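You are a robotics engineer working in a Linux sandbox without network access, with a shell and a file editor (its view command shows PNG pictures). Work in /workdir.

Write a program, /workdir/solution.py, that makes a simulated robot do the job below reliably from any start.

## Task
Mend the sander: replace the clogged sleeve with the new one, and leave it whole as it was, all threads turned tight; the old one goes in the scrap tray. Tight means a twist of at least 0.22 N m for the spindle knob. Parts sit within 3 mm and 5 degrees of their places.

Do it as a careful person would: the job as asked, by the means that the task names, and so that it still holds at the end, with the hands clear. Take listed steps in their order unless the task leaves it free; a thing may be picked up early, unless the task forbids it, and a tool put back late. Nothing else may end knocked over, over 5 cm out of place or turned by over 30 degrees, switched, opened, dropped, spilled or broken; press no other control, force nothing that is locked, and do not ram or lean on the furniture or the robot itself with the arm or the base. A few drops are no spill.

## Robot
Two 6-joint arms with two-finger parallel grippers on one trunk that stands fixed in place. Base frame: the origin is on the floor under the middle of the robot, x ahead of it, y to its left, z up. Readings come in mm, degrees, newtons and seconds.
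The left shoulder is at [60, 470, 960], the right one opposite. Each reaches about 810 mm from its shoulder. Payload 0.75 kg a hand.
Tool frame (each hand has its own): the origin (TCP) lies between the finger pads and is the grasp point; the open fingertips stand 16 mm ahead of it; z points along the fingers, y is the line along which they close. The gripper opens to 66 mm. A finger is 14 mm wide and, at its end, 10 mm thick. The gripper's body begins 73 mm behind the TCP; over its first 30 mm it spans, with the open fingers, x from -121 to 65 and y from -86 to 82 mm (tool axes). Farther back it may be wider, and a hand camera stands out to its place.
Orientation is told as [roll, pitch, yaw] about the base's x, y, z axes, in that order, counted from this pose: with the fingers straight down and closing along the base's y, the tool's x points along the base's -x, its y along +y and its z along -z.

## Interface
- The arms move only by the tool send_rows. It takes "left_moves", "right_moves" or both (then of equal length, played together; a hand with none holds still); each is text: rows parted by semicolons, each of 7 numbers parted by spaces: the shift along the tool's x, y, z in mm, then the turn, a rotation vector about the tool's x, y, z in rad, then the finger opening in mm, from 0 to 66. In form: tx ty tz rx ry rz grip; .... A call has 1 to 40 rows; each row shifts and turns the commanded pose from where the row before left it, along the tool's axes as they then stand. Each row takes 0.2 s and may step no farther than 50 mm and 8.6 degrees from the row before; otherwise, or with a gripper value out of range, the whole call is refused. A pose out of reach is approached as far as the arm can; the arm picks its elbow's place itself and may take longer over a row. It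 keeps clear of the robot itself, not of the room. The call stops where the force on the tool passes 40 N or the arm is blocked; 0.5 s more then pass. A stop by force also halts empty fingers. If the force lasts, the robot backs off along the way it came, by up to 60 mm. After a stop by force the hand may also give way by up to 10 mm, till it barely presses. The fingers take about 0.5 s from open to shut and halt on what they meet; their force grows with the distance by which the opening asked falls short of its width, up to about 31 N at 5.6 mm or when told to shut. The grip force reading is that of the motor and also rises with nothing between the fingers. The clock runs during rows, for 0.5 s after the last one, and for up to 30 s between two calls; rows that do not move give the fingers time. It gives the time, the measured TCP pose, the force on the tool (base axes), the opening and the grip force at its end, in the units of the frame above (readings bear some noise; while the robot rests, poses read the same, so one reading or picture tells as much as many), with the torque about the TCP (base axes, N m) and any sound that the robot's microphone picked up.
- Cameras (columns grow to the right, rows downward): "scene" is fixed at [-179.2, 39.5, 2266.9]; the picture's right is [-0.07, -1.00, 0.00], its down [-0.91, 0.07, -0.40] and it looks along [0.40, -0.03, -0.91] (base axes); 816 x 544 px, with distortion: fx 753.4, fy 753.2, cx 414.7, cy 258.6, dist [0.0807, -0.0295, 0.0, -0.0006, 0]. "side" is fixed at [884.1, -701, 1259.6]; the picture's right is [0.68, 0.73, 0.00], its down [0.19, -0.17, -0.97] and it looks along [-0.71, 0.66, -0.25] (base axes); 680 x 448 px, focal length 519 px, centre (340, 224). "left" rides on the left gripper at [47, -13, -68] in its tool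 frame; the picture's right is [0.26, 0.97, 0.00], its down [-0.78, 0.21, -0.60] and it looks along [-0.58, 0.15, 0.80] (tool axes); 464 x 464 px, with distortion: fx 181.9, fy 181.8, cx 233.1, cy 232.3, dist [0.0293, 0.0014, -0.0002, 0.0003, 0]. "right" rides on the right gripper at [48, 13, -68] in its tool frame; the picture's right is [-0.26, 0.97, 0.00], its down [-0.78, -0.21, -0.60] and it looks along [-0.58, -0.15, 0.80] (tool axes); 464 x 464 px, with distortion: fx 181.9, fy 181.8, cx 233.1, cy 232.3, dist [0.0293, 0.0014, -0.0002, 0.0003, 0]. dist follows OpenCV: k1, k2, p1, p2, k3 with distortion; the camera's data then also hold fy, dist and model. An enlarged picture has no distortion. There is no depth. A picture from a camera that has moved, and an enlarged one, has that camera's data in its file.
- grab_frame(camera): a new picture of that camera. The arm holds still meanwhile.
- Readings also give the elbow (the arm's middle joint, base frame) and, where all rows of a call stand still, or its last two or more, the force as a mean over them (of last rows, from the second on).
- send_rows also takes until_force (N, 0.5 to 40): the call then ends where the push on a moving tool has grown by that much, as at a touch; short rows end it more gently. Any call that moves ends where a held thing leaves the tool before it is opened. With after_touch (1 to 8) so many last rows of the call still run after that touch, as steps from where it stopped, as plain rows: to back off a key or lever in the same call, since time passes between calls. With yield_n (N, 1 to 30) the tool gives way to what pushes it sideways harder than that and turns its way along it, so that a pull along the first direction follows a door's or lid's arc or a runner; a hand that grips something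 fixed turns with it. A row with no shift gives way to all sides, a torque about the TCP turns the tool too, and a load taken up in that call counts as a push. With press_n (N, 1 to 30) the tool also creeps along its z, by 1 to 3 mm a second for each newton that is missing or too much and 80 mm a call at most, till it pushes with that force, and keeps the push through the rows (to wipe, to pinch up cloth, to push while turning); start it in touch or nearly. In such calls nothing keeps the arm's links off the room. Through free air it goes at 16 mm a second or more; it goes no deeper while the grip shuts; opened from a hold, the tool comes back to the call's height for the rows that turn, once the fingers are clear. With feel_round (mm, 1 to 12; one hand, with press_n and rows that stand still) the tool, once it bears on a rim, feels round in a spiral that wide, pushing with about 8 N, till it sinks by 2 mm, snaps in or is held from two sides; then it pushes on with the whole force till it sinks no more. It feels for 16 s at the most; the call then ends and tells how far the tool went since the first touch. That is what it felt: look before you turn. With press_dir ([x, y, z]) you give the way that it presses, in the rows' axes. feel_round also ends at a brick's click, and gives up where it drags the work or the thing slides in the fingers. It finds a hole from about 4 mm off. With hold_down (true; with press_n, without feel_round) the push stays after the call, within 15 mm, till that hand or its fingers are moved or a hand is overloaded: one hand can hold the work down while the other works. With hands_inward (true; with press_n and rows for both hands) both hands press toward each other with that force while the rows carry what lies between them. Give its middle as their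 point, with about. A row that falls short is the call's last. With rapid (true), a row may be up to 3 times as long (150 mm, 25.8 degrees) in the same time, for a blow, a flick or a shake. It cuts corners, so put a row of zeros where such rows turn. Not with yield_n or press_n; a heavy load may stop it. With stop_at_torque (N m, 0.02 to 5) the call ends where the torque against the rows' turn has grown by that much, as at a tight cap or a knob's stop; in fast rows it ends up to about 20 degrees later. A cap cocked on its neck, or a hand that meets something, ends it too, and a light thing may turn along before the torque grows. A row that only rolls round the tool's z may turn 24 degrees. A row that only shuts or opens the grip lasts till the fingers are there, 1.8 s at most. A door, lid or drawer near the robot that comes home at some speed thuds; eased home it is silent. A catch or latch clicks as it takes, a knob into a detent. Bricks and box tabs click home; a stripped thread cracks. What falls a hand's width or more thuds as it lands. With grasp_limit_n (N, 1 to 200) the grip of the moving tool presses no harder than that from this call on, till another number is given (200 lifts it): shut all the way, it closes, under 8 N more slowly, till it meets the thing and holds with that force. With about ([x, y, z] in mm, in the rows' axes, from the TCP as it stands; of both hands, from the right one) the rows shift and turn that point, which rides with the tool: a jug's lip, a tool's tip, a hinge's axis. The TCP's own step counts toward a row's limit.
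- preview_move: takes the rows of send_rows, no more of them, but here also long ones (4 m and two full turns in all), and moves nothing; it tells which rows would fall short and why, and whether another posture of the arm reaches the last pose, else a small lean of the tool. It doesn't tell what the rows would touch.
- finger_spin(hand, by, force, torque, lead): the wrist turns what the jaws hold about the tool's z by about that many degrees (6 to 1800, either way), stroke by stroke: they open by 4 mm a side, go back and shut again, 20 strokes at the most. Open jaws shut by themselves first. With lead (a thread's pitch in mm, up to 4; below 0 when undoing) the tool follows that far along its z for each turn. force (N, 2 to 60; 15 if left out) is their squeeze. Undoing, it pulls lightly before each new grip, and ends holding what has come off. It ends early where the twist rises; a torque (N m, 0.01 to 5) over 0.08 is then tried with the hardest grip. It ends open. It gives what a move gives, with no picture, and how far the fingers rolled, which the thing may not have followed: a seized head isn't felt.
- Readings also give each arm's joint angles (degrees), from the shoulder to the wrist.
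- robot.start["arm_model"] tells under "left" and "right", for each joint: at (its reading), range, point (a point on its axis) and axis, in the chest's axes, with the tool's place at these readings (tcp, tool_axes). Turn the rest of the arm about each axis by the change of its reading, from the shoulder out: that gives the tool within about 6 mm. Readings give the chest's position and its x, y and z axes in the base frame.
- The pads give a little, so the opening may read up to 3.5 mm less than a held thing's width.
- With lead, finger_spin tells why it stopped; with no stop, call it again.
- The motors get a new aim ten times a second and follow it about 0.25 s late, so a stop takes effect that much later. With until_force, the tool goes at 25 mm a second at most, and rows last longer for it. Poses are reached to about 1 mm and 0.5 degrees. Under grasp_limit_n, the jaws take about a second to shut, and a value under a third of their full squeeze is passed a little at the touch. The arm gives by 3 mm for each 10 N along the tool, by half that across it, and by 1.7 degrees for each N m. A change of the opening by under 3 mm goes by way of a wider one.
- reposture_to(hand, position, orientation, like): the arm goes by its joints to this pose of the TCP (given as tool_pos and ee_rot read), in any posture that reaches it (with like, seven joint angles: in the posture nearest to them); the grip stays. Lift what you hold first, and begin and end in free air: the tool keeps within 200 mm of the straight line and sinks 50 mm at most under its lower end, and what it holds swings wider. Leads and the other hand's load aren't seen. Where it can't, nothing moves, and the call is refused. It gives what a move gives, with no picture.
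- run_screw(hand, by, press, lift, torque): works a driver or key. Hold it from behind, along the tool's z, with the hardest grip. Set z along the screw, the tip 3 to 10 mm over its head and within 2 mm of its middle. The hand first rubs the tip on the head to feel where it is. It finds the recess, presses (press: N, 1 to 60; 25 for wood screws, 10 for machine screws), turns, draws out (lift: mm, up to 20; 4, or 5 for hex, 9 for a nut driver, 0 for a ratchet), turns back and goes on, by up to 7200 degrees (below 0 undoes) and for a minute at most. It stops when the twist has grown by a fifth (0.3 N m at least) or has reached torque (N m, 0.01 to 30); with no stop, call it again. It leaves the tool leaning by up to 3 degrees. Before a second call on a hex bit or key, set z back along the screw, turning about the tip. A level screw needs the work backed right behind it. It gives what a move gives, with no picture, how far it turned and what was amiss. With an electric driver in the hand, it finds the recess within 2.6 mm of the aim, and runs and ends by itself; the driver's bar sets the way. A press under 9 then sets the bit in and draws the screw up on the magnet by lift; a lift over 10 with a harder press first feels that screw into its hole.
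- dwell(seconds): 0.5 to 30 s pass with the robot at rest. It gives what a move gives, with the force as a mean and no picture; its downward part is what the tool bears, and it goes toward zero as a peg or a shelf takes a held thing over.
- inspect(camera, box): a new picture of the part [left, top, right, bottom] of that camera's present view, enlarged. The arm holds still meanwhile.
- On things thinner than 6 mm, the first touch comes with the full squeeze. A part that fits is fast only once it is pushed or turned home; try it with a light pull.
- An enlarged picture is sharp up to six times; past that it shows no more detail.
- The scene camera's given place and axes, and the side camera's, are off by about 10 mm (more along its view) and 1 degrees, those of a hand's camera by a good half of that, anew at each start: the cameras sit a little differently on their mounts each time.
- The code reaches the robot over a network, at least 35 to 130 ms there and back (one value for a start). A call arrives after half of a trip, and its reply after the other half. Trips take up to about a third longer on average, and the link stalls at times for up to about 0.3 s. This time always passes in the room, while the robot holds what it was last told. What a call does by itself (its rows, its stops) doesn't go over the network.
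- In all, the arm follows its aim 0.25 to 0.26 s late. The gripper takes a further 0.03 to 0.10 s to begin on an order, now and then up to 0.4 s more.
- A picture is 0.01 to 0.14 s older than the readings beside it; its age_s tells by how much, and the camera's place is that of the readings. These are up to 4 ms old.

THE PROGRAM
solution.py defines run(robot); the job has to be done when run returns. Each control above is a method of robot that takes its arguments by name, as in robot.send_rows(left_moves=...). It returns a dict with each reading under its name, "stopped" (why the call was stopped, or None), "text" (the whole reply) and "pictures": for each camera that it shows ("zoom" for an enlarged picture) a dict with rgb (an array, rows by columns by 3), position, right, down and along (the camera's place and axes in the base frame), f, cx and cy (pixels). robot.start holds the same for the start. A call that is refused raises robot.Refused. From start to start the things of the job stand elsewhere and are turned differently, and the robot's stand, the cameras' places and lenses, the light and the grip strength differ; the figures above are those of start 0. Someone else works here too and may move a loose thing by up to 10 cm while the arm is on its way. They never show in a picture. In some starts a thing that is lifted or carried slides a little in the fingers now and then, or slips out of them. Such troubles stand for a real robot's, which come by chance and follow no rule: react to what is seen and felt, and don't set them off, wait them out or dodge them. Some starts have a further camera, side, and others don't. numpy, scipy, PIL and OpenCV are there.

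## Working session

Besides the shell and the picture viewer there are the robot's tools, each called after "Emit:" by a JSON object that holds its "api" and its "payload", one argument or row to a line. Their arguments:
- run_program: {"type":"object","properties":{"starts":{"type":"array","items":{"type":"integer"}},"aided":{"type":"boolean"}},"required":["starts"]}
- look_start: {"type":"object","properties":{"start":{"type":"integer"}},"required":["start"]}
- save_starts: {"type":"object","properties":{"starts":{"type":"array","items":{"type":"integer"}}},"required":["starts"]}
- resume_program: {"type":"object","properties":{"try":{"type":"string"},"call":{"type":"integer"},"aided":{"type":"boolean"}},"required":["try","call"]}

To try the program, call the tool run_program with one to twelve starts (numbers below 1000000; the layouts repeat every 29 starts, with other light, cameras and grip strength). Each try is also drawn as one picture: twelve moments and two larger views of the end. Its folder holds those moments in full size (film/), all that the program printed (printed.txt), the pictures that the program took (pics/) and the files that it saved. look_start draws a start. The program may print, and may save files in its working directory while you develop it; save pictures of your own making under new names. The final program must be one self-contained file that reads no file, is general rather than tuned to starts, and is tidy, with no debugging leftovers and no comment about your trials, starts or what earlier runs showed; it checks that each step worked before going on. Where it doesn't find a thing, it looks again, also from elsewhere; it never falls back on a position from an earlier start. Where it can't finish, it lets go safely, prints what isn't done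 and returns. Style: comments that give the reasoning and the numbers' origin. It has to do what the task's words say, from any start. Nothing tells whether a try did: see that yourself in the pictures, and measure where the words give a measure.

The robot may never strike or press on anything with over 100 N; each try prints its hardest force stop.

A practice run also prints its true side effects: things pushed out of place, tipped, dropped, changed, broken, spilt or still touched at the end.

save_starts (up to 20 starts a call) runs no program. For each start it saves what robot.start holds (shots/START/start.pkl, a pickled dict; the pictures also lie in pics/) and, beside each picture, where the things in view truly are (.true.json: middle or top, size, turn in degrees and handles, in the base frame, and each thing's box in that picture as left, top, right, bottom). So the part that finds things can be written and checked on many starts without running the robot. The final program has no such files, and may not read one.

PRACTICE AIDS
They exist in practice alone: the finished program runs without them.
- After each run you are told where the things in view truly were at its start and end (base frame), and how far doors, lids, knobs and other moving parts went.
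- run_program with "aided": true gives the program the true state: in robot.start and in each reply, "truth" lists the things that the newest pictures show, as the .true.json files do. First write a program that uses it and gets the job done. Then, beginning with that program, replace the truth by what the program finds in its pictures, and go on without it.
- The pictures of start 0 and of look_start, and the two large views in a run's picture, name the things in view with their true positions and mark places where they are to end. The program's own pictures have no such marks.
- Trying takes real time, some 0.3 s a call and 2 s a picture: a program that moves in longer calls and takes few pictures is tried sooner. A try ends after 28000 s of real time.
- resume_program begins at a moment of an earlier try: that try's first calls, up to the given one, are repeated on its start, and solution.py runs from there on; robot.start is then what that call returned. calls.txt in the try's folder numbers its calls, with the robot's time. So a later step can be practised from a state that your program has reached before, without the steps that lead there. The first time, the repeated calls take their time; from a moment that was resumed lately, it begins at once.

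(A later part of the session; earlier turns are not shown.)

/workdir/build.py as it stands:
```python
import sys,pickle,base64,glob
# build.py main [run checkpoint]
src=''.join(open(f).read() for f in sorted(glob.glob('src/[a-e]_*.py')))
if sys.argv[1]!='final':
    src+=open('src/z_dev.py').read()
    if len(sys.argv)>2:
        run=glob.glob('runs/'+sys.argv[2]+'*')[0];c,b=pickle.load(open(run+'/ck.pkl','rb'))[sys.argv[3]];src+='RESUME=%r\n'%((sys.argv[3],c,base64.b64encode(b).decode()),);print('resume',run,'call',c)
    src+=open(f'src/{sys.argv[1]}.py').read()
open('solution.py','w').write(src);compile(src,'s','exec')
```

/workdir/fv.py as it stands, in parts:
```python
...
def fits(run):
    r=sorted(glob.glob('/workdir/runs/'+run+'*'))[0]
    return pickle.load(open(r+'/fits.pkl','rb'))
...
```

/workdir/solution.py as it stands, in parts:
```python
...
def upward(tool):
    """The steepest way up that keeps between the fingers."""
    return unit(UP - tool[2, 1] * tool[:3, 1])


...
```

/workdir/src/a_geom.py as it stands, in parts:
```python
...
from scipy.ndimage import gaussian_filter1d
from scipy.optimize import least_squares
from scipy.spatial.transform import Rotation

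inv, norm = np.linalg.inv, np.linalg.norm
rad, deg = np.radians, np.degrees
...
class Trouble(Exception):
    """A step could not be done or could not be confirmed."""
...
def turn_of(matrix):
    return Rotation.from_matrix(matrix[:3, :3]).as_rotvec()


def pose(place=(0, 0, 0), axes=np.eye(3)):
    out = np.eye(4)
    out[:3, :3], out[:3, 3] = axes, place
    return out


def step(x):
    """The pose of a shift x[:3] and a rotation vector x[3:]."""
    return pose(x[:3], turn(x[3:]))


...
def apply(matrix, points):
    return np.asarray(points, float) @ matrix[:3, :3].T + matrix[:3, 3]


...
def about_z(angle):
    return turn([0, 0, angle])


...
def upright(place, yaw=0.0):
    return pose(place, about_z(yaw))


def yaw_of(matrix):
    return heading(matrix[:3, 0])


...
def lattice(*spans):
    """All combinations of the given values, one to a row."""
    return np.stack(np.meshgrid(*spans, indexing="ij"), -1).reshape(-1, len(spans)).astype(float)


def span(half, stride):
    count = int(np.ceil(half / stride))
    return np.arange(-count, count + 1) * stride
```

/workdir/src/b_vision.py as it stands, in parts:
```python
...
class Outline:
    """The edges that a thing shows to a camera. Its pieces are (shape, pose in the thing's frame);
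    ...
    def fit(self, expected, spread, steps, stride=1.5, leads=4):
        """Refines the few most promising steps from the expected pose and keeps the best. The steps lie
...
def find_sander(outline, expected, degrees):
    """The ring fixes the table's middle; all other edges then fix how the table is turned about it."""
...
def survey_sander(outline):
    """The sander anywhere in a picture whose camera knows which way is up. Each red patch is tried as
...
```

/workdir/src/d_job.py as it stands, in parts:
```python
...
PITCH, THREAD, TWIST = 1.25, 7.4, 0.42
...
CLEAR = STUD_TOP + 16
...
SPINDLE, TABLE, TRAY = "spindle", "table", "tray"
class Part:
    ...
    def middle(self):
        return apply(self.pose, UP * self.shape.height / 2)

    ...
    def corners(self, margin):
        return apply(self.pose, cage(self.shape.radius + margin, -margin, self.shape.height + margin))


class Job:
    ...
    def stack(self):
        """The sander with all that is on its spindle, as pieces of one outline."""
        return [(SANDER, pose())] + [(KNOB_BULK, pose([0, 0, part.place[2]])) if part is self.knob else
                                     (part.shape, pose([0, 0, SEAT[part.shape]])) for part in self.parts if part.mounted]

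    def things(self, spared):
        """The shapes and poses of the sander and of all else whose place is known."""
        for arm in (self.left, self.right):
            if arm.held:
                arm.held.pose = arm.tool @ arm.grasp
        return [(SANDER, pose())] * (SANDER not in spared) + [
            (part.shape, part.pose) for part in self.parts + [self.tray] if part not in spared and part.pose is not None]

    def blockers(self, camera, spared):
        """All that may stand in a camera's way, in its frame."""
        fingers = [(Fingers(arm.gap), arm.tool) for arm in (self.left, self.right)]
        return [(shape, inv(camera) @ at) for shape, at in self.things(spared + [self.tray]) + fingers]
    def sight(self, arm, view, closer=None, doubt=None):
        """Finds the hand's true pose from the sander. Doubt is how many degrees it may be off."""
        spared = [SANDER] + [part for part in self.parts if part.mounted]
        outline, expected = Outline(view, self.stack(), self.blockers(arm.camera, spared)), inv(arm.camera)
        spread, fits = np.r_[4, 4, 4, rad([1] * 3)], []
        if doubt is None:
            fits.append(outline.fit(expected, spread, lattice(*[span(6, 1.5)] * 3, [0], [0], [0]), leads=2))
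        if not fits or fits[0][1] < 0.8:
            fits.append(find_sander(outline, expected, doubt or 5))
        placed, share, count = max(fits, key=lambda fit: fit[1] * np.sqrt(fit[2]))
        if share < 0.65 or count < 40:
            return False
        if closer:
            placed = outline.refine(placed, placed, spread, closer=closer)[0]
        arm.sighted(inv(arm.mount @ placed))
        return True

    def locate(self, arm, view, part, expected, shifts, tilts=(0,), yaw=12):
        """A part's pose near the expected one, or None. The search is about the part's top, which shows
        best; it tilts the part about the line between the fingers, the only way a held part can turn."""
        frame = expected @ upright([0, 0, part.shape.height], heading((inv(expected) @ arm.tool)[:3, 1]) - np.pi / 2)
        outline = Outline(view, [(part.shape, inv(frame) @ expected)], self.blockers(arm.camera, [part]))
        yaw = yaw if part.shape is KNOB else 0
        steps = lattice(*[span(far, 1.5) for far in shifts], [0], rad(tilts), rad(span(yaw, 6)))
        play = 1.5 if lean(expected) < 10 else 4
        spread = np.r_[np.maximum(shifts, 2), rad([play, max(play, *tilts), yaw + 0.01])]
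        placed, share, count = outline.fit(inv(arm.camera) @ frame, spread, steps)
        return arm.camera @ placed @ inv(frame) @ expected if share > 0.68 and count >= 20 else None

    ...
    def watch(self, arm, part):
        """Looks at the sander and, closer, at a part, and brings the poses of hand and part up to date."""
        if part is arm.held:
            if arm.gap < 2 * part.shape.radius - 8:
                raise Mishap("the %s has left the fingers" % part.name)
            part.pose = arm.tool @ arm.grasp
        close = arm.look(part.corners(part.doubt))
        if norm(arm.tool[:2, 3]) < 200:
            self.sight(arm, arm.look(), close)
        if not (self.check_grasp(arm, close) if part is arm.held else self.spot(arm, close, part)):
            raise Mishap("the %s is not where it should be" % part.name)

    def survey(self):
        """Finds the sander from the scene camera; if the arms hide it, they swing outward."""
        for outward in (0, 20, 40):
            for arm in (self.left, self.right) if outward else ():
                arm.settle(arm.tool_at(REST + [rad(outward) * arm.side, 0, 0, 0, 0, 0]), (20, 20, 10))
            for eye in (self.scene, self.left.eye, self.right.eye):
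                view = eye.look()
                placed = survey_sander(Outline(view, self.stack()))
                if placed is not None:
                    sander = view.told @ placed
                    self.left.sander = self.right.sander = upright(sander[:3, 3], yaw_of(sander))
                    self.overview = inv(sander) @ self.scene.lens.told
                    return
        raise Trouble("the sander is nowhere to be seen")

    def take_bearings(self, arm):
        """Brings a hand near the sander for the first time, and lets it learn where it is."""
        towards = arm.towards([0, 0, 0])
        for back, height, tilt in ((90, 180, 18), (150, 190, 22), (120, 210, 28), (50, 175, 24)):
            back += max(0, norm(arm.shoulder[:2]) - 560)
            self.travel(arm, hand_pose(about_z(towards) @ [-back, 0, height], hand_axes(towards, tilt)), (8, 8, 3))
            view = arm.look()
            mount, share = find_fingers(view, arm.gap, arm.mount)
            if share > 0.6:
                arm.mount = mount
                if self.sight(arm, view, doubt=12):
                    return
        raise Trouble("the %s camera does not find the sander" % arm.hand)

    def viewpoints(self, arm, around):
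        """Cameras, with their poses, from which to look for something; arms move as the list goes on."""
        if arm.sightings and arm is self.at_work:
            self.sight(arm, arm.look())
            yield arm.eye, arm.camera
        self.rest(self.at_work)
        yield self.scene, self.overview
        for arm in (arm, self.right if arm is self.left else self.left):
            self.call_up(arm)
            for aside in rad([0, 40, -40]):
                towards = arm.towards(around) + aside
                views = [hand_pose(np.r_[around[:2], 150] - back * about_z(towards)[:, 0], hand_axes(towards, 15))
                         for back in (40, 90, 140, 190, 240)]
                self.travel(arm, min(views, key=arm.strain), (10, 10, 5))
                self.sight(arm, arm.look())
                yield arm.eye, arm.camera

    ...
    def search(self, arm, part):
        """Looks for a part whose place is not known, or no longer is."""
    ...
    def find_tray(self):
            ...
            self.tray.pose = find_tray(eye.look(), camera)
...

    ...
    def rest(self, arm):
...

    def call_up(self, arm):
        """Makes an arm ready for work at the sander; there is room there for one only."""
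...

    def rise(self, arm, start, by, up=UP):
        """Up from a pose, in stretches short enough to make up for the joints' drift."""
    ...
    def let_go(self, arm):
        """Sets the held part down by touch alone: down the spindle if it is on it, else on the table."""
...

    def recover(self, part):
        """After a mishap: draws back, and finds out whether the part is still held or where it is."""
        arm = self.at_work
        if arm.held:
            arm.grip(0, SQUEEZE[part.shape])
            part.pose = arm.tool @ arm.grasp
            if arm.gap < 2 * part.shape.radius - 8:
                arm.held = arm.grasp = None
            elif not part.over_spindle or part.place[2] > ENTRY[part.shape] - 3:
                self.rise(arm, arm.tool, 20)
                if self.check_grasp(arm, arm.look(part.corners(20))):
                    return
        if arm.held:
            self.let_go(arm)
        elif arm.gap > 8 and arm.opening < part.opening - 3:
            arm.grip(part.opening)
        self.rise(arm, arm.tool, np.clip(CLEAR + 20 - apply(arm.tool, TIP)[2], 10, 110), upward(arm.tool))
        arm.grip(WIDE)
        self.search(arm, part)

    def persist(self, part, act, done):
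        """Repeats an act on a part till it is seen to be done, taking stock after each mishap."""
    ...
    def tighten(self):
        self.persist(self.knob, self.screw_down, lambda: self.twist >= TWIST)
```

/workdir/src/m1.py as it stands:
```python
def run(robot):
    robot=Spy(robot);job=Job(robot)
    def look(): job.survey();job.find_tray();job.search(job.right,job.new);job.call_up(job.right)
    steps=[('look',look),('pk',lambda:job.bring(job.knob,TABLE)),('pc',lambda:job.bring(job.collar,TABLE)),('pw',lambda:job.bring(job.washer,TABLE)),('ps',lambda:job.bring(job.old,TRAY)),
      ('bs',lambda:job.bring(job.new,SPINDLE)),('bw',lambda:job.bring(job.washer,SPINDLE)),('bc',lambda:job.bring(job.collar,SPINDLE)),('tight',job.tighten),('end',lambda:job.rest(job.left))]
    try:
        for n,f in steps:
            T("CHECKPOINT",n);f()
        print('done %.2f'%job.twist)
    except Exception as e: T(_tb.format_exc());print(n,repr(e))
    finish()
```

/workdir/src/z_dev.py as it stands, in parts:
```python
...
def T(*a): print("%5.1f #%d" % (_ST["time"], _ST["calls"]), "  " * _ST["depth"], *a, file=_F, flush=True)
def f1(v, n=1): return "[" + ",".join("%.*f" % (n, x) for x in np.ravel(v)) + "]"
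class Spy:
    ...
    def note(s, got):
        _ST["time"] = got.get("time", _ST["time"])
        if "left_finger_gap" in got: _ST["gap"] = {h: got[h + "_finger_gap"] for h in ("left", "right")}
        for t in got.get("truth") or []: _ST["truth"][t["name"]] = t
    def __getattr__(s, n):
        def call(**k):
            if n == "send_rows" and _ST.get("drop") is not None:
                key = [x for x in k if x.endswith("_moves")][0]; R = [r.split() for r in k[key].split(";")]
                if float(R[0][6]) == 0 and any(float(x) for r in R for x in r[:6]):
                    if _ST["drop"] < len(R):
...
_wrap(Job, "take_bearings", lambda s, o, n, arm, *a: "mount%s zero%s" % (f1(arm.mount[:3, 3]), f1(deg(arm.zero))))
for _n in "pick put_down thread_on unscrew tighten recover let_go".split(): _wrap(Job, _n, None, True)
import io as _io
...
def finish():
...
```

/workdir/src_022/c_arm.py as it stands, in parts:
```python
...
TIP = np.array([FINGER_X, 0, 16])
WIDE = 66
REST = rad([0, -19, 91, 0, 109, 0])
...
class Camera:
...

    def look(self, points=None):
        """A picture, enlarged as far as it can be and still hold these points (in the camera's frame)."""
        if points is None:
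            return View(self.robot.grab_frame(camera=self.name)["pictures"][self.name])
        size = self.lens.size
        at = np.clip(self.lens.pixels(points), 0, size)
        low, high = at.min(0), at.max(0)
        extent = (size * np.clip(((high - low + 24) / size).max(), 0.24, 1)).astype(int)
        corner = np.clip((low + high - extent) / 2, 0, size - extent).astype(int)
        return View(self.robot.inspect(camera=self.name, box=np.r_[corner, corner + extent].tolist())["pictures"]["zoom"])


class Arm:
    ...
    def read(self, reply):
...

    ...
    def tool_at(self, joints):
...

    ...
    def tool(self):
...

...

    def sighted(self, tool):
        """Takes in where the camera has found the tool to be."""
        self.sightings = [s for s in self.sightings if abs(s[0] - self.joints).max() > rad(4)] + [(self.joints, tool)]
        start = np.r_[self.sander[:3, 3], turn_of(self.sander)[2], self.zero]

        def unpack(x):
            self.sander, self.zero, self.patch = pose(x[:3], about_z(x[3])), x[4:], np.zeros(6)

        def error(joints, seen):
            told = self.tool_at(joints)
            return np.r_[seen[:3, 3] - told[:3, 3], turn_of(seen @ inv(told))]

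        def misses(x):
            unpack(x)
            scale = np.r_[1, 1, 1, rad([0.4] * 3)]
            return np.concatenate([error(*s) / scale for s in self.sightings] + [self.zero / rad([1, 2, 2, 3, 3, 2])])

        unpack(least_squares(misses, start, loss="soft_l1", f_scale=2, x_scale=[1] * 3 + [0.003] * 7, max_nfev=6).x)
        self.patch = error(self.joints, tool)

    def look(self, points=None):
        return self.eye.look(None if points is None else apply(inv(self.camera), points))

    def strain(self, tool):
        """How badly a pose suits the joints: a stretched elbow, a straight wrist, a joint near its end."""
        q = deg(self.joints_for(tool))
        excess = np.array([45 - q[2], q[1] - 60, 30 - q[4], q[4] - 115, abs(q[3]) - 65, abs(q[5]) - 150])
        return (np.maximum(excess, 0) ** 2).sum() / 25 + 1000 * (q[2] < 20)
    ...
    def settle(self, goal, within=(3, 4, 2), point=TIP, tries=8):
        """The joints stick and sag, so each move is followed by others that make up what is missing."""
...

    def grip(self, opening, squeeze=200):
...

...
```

```bash
cd /workdir && awk '$1>588 && $1<665' runs/024_start10/trace.txt | cut -c1-170; awk '$1>300 && $1<325' runs/024_start10/trace.txt | cut -c1-170
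```

```text
590.0 #571      feel_in True n=9 at[0.0,0.5,108.6] tip[1.0,-1.6,113.5] gap 36.1/33 F[3,-4,1] tw0.03 q[-49,9,75,-3,69,-0]
590.9 #572      lower n=1 106.9 at[-0.0,-0.2,106.9] tip[1.0,-2.4,111.8] gap 36.1/33 F[2,-3,4] tw-0.00 q[-49,9,75,-3,69,-1]
590.9 #574      sight True 0.89/244 d[-0.3,0.5,-1.0][0.1,0.1,0.1] patch[0.3,-1.3,0.8]
590.9 #574      check_grasp True 0.99/102 d[-0.0,0.0,-0.0][-0.2,-0.0,-0.0] knob [0.1,-0.5,107.8] y45 l0.2 TRUE[-1,0,107] y46 t0
592.6 #575      grip tip[2.3,-2.1,112.8] gap 55.1/0 F[1,-1,0] tw0.02 q[-49,9,75,-4,69,-0]
592.6 #575      settle True n=0 [1.2,2.0,0.3] tip[2.3,-2.1,112.8] gap 55.1/0 F[1,-1,0] tw0.02 q[-49,9,75,-4,69,-0]
595.9 #578      rise n=3 tip[1.4,-3.4,148.2] gap 55.1/0 F[-2,4,-2] tw0.01 q[-49,11,66,-3,76,-1]
595.9 #580      sight True 0.93/207 d[-0.1,0.4,0.2][-0.1,0.0,0.1] patch[0.2,-1.9,0.6]
595.9 #580      spot True 0.98/106 d[0.8,-0.1,0.3][-0.2,0.1,0.0] knob [0.2,-0.8,107.7] y45 l0.2 TRUE[0,-0,107] y46 t0
598.1 #581    settle True n=1 [1.2,0.7,0.2] tip[-0.6,-1.1,150.4] gap 55.1/0 F[-2,4,-4] tw-0.01 q[-49,18,54,-3,90,-1]
598.1 #581    settle True n=0 [1.2,0.7,0.2] tip[-0.6,-1.1,150.4] gap 55.1/0 F[-2,4,-4] tw-0.01 q[-49,18,54,-3,90,-1]
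599.5 #582    grip tip[-0.1,-1.2,150.6] gap 56.2/0 F[-0,2,-2] tw-0.01 q[-49,18,54,-3,90,-1]
599.5 #584    sight True 0.93/228 d[0.2,-0.2,0.5][-0.1,-0.0,0.1] patch[0.1,-2.0,0.1]
599.5 #584    spot True 1.00/108 d[0.1,0.1,-0.2][-0.1,0.1,0.0] knob [0.2,-0.8,107.5] y45 l0.1 TRUE[0,-0,107] y46 t0
601.2 #585    settle True n=1 [0.7,1.5,0.2] tip[-0.5,-0.5,124.0] gap 56.2/0 F[-3,5,-4] tw-0.01 q[-49,22,52,-3,94,-1]
601.2 #587    sight True 0.93/229 d[0.1,-0.6,-0.7][-0.1,0.1,0.0] patch[-0.2,-1.6,0.7]
601.2 #587    spot True 0.97/105 d[0.1,-0.0,0.1][-0.1,0.2,-0.1] knob [0.2,-0.8,107.6] y44 l0.2 TRUE[0,-0,107] y46 t0
603.5 #588    settle True n=1 [1.2,1.4,0.4] tip[-0.4,2.9,105.0] gap 56.2/0 F[-3,4,-2] tw-0.02 q[-49,34,34,-3,112,-1]
603.5 #590    sight True 0.94/201 d[-0.4,0.0,0.5][0.0,-0.1,0.1] patch[0.4,-1.5,0.2]
603.5 #590    spot True 0.99/104 d[0.0,0.1,-0.2][-0.2,0.2,-0.0] knob [0.2,-0.8,107.4] y44 l0.3 TRUE[0,-0,107] y46 t0
608.5 #593    settle True n=2 [1.2,0.4,0.1] tip[-1.3,-2.5,103.9] gap 56.2/0 F[3,-5,2] tw0.01 q[-49,33,35,-3,111,-144]
610.1 #594    grip tip[-0.3,-2.0,103.9] gap 35.9/34 F[4,-6,2] tw0.01 q[-49,33,35,-4,111,-144]
614.9 #596    stroke 279 tip[7.1,6.3,103.2] gap 35.9/33 F[0,6,-1] tw-0.04 q[-49,32,38,-3,110,135]
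615.9 #597    grip tip[0.8,2.6,103.7] gap 54.2/0 F[-1,2,-1] tw0.02 q[-49,32,38,-3,110,135]
615.9 #599    sight True 0.83/153 d[6.9,8.0,1.0][0.2,-0.6,0.6] patch[-5.2,-8.6,-0.5]
615.9 #599    spot True 0.95/105 d[-0.3,-0.2,-0.3][-0.2,-0.3,-1.1] knob [0.5,-0.6,106.2] y52 l0.4 TRUE[0,0,107] y49 t0
622.0 #602    settle True n=2 [0.8,1.4,0.5] tip[0.6,-4.1,103.6] gap 54.2/0 F[2,-3,3] tw0.02 q[-48,32,38,-3,109,-153]
623.5 #603    grip tip[0.6,-4.1,102.6] gap 37.3/34 F[-2,1,1] tw-0.02 q[-48,32,38,-3,109,-153]
628.3 #605    stroke 279 tip[5.0,-1.4,101.0] gap 37.1/32 F[1,-5,6] tw-0.03 q[-48,31,40,-3,107,126]
629.4 #606    grip tip[5.1,-0.0,101.0] gap 54.3/0 F[-1,2,-1] tw0.02 q[-48,31,40,-2,108,127]
629.4 #608    sight True 0.89/186 d[0.4,0.3,-0.8][0.0,-0.0,0.7] patch[-5.4,-8.6,0.2]
629.4 #608    spot True 0.93/102 d[0.1,0.1,0.4][-0.0,-0.2,26.9] knob [0.3,-0.6,105.6] y16 l0.2 TRUE[0,0,106] y14 t0
633.2 #609    settle True n=0 [1.4,0.9,0.6] tip[0.9,-2.4,100.7] gap 54.3/0 F[-0,-1,0] tw0.05 q[-48,31,40,-2,108,-154]
634.2 #610    grip tip[-0.4,-3.3,100.2] gap 35.5/33 F[-1,0,3] tw0.04 q[-48,31,40,-3,108,-154]
638.0 #611    stroke 279 tip[2.6,-1.3,99.5] gap 35.5/33 F[-3,3,-1] tw-0.02 q[-48,31,41,-3,107,125]
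639.1 #612    grip tip[3.8,0.1,99.4] gap 53.7/0 F[-3,2,-2] tw0.01 q[-48,31,41,-3,107,126]
639.1 #614    sight True 0.94/197 d[-0.9,-0.1,-0.7][0.0,0.1,0.4] patch[-4.7,-8.5,0.5]
639.1 #614    spot True 0.94/99 d[0.0,-0.0,0.1][0.1,0.0,-1.5] knob [0.3,-0.6,104.8] y23 l0.1 TRUE[0,0,105] y22 t0
644.8 #617    settle True n=2 [0.8,0.4,0.4] tip[-0.3,-3.0,101.2] gap 53.7/0 F[-1,2,-2] tw0.01 q[-49,31,39,-3,108,-163]
646.4 #618    grip tip[1.1,-3.0,100.8] gap 36.0/33 F[-3,7,0] tw-0.02 q[-48,32,39,-3,109,-163]
650.2 #619    stroke 280 tip[2.9,-0.7,100.7] gap 36.0/33 F[-3,7,1] tw-0.03 q[-49,32,39,-3,109,117]
652.1 #620    grip tip[2.8,-0.0,103.9] gap 53.8/0 F[-3,6,-4] tw-0.02 q[-49,32,38,-3,110,117]
652.1 #622    sight True 0.95/193 d[0.5,0.0,-0.2][0.1,-0.2,-0.1] patch[-4.7,-8.2,0.2]
652.1 #622    spot True 0.92/95 d[-0.4,-0.1,-0.0][0.1,-0.3,-0.7] knob [0.6,-0.6,103.8] y31 l0.3 TRUE[0,0,104] y31 t0
658.4 #626    settle True n=3 [0.3,1.9,0.3] tip[-1.6,-2.8,97.9] gap 53.8/0 F[2,-4,1] tw-0.01 q[-49,32,40,-3,108,-135]
659.9 #627    grip tip[-0.7,-2.7,100.4] gap 36.0/33 F[5,-9,4] tw0.01 q[-48,31,40,-3,108,-135]
663.7 #628    stroke 279 tip[3.9,-0.3,99.7] gap 36.0/33 F[2,-1,0] tw-0.03 q[-48,31,40,-3,108,144]
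664.8 #629    grip tip[3.0,0.1,99.7] gap 53.8/0 F[-0,-1,-1] tw-0.01 q[-48,31,40,-2,108,145]
664.8 #631    sight True 0.94/195 d[1.2,1.3,-0.2][-0.1,-0.1,1.2] patch[-5.6,-9.5,0.2]
664.8 #631    spot True 0.99/103 d[-0.1,-0.1,-0.1][-0.1,-0.4,-1.0] knob [0.6,-0.4,102.7] y39 l0.4 TRUE[0,0,103] y39 t0
300.1 #258  settle True n=2 [3.3,3.3,0.4] tip[2.7,399.5,174.6] gap 66.0/0 F[2,-2,3] tw-0.01 q[0,-18,90,-0,109,0]
300.1 #258  settle True n=0 [3.3,3.3,0.4] tip[2.7,399.5,174.6] gap 66.0/0 F[2,-2,3] tw-0.01 q[0,-18,90,-0,109,0]
300.1 #258  PICK clogged sleeve right
300.1 #258    plan right cost 0.0 q[60,25,64,2,72,-3] local 20 up[0.00,0.00,1.00]
306.7 #260    settle True n=2 [1.7,4.8,0.7] tip[-62.5,-58.4,92.3] gap 66.0/0 F[3,2,1] tw-0.06 q[60,28,50,2,84,-3]
308.4 #262    settle True n=2 [0.6,3.4,0.2] tip[-62.5,-59.6,93.7] gap 66.0/0 F[3,4,1] tw-0.02 q[60,27,51,2,83,-2]
308.4 #264    sight True 0.93/170 d[1.2,-1.8,0.8][-0.6,0.8,-0.2] patch[-0.1,0.2,-0.6]
308.4 #264    spot True 0.99/179 d[-1.7,0.2,-0.8][-0.0,-1.1,0.0] clogged sleeve [-63.8,-62.1,-2.0] y18 l1.1 TRUE[-62,-62,0] y1 t0
308.4 #264    plan right cost 0.0 q[59,26,62,2,73,-3] local 20 up[0.00,0.00,1.00]
308.4 #264    settle True n=0 [2.6,4.5,0.5] tip[-64.5,-59.0,91.0] gap 66.0/0 F[3,4,1] tw-0.02 q[60,27,51,2,83,-2]
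310.7 #265    settle True n=1 [0.3,2.1,0.3] tip[-63.1,-61.2,80.6] gap 66.0/0 F[5,4,1] tw0.01 q[60,26,54,2,81,-2]
310.7 #267    sight True 0.90/144 d[-0.9,-0.1,0.9][0.2,0.1,-0.0] patch[0.1,0.4,-1.0]
310.7 #267    spot True 0.99/179 d[-0.9,0.0,-0.0][-0.1,-1.0,-0.0] clogged sleeve [-63.4,-61.9,-2.0] y18 l1.0 TRUE[-62,-62,0] y1 t0
312.4 #268    settle True n=1 [0.6,0.9,0.2] tip[-62.0,-60.3,47.3] gap 66.0/0 F[3,5,0] tw0.01 q[60,26,62,2,74,-2]
313.2 #269    settle True n=1 [0.4,1.9,0.1] tip[-62.7,-60.9,40.5] gap 66.0/0 F[3,4,1] tw-0.03 q[59,25,63,2,73,-2]
314.8 #270    grip tip[-63.3,-61.8,40.1] gap 53.5/9 F[1,2,-0] tw-0.01 q[59,25,64,3,73,-3]
316.9 #272    rise n=2 tip[-63.2,-63.1,60.6] gap 53.5/8 F[0,0,-2] tw0.01 q[59,25,60,3,76,-3]
316.9 #274    sight True 0.45/59 d[1.7,3.4,2.8][-1.7,2.0,-3.1] patch[-0.1,0.4,0.0]
316.9 #274    check_grasp True 0.94/161 d[-0.2,-0.7,-0.1][0.4,-0.0,0.0] clogged sleeve [-63.6,-63.7,19.5] y18 l0.5 TRUE[-63,-64,21] y1 t0
322.2 #276  settle True n=2 [0.8,3.6,0.7] tip[-112.2,-288.3,47.8] gap 53.5/8 F[1,1,-0] tw-0.03 q[41,-11,110,2,62,-1]
323.8 #277  settle True n=1 [1.6,2.7,0.4] tip[-113.2,-289.7,30.9] gap 53.5/8 F[-2,-0,-2] tw0.02 q[41,-10,113,3,59,-2]
323.8 #278  check_grasp True 0.93/160 d[0.0,-0.1,-0.0][0.1,-0.0,0.0] clogged sleeve [-113.8,-290.2,-11.4] y70 l0.5 TRUE[-111,-291,-13] y53 t1
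323.8 #279  fit_tray [-112.5,-289.8,-74.0] [-108.5,-289.8,-74.0] TRUE[-105,-287,-78] y64 t0
323.8 #279  PUT_DOWN right
```

```bash
cd /workdir && python - <<'EOF'
import re
def sub(f,a,b):
    s=open(f).read(); assert s.count(a)==1,(f,a,s.count(a)); open(f,'w').write(s.replace(a,b))
s=open('src/c_arm.py').read()
a=s.index('    def sighted(self, tool):'); b=s.index('    def look(self, points=None):\n        return self.eye')
s=s[:a]+'''    def sighted(self, tool):
        """Takes in where the camera has found the tool to be. The sander's place and the joints' zeros are
        fitted to all sightings; what then remains of the latest one is patched on."""
        def error(joints, seen):
            told = self.tool_at(joints)
            return np.r_[seen[:3, 3] - told[:3, 3], turn_of(seen @ inv(told))]

        def misses(x):
            self.sander, self.zero, self.patch = pose(x[:3], about_z(x[3])), x[4:], np.zeros(6)
            scale = np.r_[1, 1, 1, rad([0.4] * 3)]
            return np.concatenate([self.zero / rad([1, 2, 2, 3, 3, 2])] + [error(*s) / scale for s in self.sightings])

        # Within 15 degrees of an earlier sighting the model is good to 3 mm; a miss of 7 means the sander has moved.
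        apart = [deg(abs(joints - self.joints)[:5].max()) for joints, _ in self.sightings]
        if min(apart, default=90) < 15 and norm(error(self.joints, tool)[:3]) > 7:
            self.sightings = []
        self.sightings = [s for s in self.sightings if abs(s[0] - self.joints).max() > rad(4)] + [(self.joints, tool)]
        x = np.r_[self.sander[:3, 3], turn_of(self.sander)[2], self.zero]
        for robust in (0, 1, 1):
            r = misses(x)
            slopes = np.stack([(misses(x + 1e-5 * dx) - r) / 1e-5 for dx in np.eye(len(x))], 1)
            weight = 1 / np.hypot(1, robust * r / 2)
            x = x - np.linalg.solve(slopes.T @ (weight[:, None] * slopes), slopes.T @ (weight * r))
        misses(x)
        self.patch = error(self.joints, tool)

'''+s[b:]
open('src/c_arm.py','w').write(s)
sub('src/a_geom.py','from scipy.optimize import least_squares\n','')
f='src/d_job.py'
sub(f,'''        spread, fits = np.r_[4, 4, 4, rad([1] * 3)], []
        if doubt is None:
            fits.append(outline.fit(expected, spread, lattice(*[span(6, 1.5)] * 3, [0], [0], [0]), leads=2))
        if not fits or fits[0][1] < 0.8:
            fits.append(find_sander(outline, expected, doubt or 5))
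''','''        spread, fits = np.r_[4, 4, 4, rad([1] * 3)], []
        if doubt is None:
            fits.append(outline.fit(expected, spread, lattice(*[span(6, 1.5)] * 3, [0], [0], [0]), leads=2))
        if not fits or fits[0][1] < 0.8:
            fits.append(find_sander(outline, expected, doubt or 5))
        if max(fit[1] for fit in fits) < 0.65:  # a sleeve may hide the ring
            fits.append(outline.fit(expected, 3 * spread, lattice(*[span(18, 3)] * 3, [0], [0], rad(span(3, 3))), 3, 6))
''')
sub(f,'''        close = arm.look(part.corners(part.doubt))
        if norm(arm.tool[:2, 3]) < 200:
            self.sight(arm, arm.look(), close)
''','''        close = arm.look(part.corners(part.doubt))
        self.glance(arm, close)
''')
sub(f,'''    def locate(self, arm''','''    def glance(self, arm, closer=None):
        """Checks the hand against the sander. From over 200 mm away that would be worse than the arm's model."""
        if norm(arm.tool[:2, 3]) < 200:
            self.sight(arm, arm.look(), closer)

    def locate(self, arm''')
s=open(f).read()
a=s.index('    def survey(self):'); b=s.index('    def take_bearings')
s=s[:a]+'''    def survey(self, eye):
        """Looks for the sander from afar. If it is new or has been moved, the arms must take their bearings
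        anew, and what stands on the bench has other coordinates from now on."""
        view = eye.look()
        placed = survey_sander(Outline(view, self.stack()))
        if placed is None:
            return False
        sander = view.told @ placed
        overview = inv(sander) @ self.scene.lens.told
        if self.overview is not None:
            change = overview @ inv(self.overview)
            if norm(change[:2, 3]) < 20 and abs(yaw_of(change)) < rad(10):
                return True
            for part in self.parts + [self.tray]:
                if part.pose is not None and part.middle[2] < -20:
                    part.pose, part.doubt = upright([*change[:2, 3], 0], yaw_of(change)) @ part.pose, 18
        self.overview = overview
        for arm in (self.left, self.right):
            arm.sander, arm.patch, arm.sightings = upright(sander[:3, 3], yaw_of(sander)), np.zeros(6), []
        return True

    def look_around(self):
        """Finds all that the job needs before anything is taken apart. If the arms hide the sander, they swing outward."""
        for outward in (0, 20, 40):
            for arm in (self.left, self.right) if outward else ():
                arm.settle(arm.tool_at(REST + [rad(outward) * arm.side, 0, 0, 0, 0, 0]), (20, 20, 10))
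            if any(self.survey(eye) for eye in (self.scene, self.left.eye, self.right.eye)):
                self.find_tray()
                self.search(self.right, self.new)
                return self.call_up(self.right)  # later on, the clogged sleeve will stand before the ring
        raise Trouble("the sander is nowhere to be seen")

'''+s[b:]
open(f,'w').write(s)
sub(f,'''            self.sight(arm, arm.look())
            yield arm.eye, arm.camera
        self.rest(self.at_work)
        yield self.scene, self.overview
''','''            self.glance(arm)
            yield arm.eye, arm.camera
        self.rest(self.at_work)
        if self.at_work.sightings:
            self.survey(self.scene)
        yield self.scene, self.overview
''')
sub(f,'''                self.sight(arm, arm.look())
                yield arm.eye, arm.camera
''','''                self.glance(arm)
                yield arm.eye, arm.camera
''')
sub(f,'''    def recover(self, part):''','''    def draw_back(self, arm):
        """Lets go of what is held, and takes the hand up to where it is clear of everything."""
        if arm.held:
            self.let_go(arm)
        elif arm.gap > 8 and arm.opening < arm.gap:
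            arm.grip(arm.gap + 18)
        self.rise(arm, arm.tool, np.clip(CLEAR + 20 - apply(arm.tool, TIP)[2], 10, 110), upward(arm.tool))
        arm.grip(WIDE)

    def recover(self, part):''')
sub(f,'''        if arm.held:
            self.let_go(arm)
        elif arm.gap > 8 and arm.opening < part.opening - 3:
            arm.grip(part.opening)
        self.rise(arm, arm.tool, np.clip(CLEAR + 20 - apply(arm.tool, TIP)[2], 10, 110), upward(arm.tool))
        arm.grip(WIDE)
        self.search(arm, part)
''','''        self.draw_back(arm)
        self.search(arm, part)
''')
sub(f,'''        self.persist(self.knob, self.screw_down, lambda: self.twist >= TWIST)''','''        self.persist(self.knob, self.screw_down, lambda: self.twist >= TWIST)

    def withdraw(self):
        """Ends with empty hands, both back at rest."""
        arm = self.at_work
        for _ in range(3):
            try:
                if arm.sightings and abs(arm.joints - REST).max() > rad(10):
                    self.draw_back(arm)
                return self.rest(arm)
            except Mishap as mishap:
                print("While withdrawing:", mishap)
        print("Not done: taking the %s hand clear" % arm.hand)''')
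open('src/e_run.py','w').write('''

def run(robot):
    job = Job(robot)
    steps = [("finding sander, tray and new sleeve", job.look_around),
             ("taking the knob off", job.bring, job.knob, TABLE),
             ("taking the collar off", job.bring, job.collar, TABLE),
             ("taking the washer off", job.bring, job.washer, TABLE),
             ("putting the clogged sleeve in the scrap tray", job.bring, job.old, TRAY),
             ("putting the new sleeve on", job.bring, job.new, SPINDLE),
             ("putting the washer back", job.bring, job.washer, SPINDLE),
             ("putting the collar back", job.bring, job.collar, SPINDLE),
             ("screwing the knob on tight", job.tighten)]
    try:
        while steps:
            _, act, *arguments = steps[0]
            act(*arguments)
            del steps[0]
        print("The sander is mended; its knob took a twist of %.2f N m." % job.twist)
    except (Trouble, robot.Refused) as trouble:
        print("Stopped: %s. Not done: %s." % (trouble, "; ".join(step[0] for step in steps)))
    job.withdraw()
''')
open('src/m1.py','w').write('''_run = run
def run(robot):
    try: _run(Spy(robot))
    except Exception as e: T(_tb.format_exc()); print("CRASH", repr(e))
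    finish()
''')
sub('src/z_dev.py','''        for t in got.get("truth") or []: _ST["truth"][t["name"]] = t
''','''        for t in got.get("truth") or []:
            o = _ST["truth"].get(t["name"]); _ST["truth"][t["name"]] = t
            if o and t["name"] in ("spindle sander", "scrap tray", "hand brush", "new sleeve"):
                d = np.array(t["centre"]) - o["centre"]
                if norm(d) > 2.5 and (t["name"] != "new sleeve" or max(t["centre"][2], o["centre"][2]) < 927): T("MOVED", t["name"], f1(d, 0), t["yaw"] - o["yaw"])
''')
sub('src/z_dev.py','"pick put_down thread_on unscrew tighten recover let_go"','"pick put_down thread_on unscrew tighten recover let_go withdraw"')
EOF
grep -n "def step\b\|def step(" src/*.py; python build.py m1
```

```text
src/a_geom.py:37:def step(x):
```

```bash
cd /workdir && sed -i 's/elif arm.gap > 8 and arm.opening < arm.gap:/elif arm.opening == 0 and arm.gap > 1.5:/' src/d_job.py && python build.py m1
```

```text
(no output)
```

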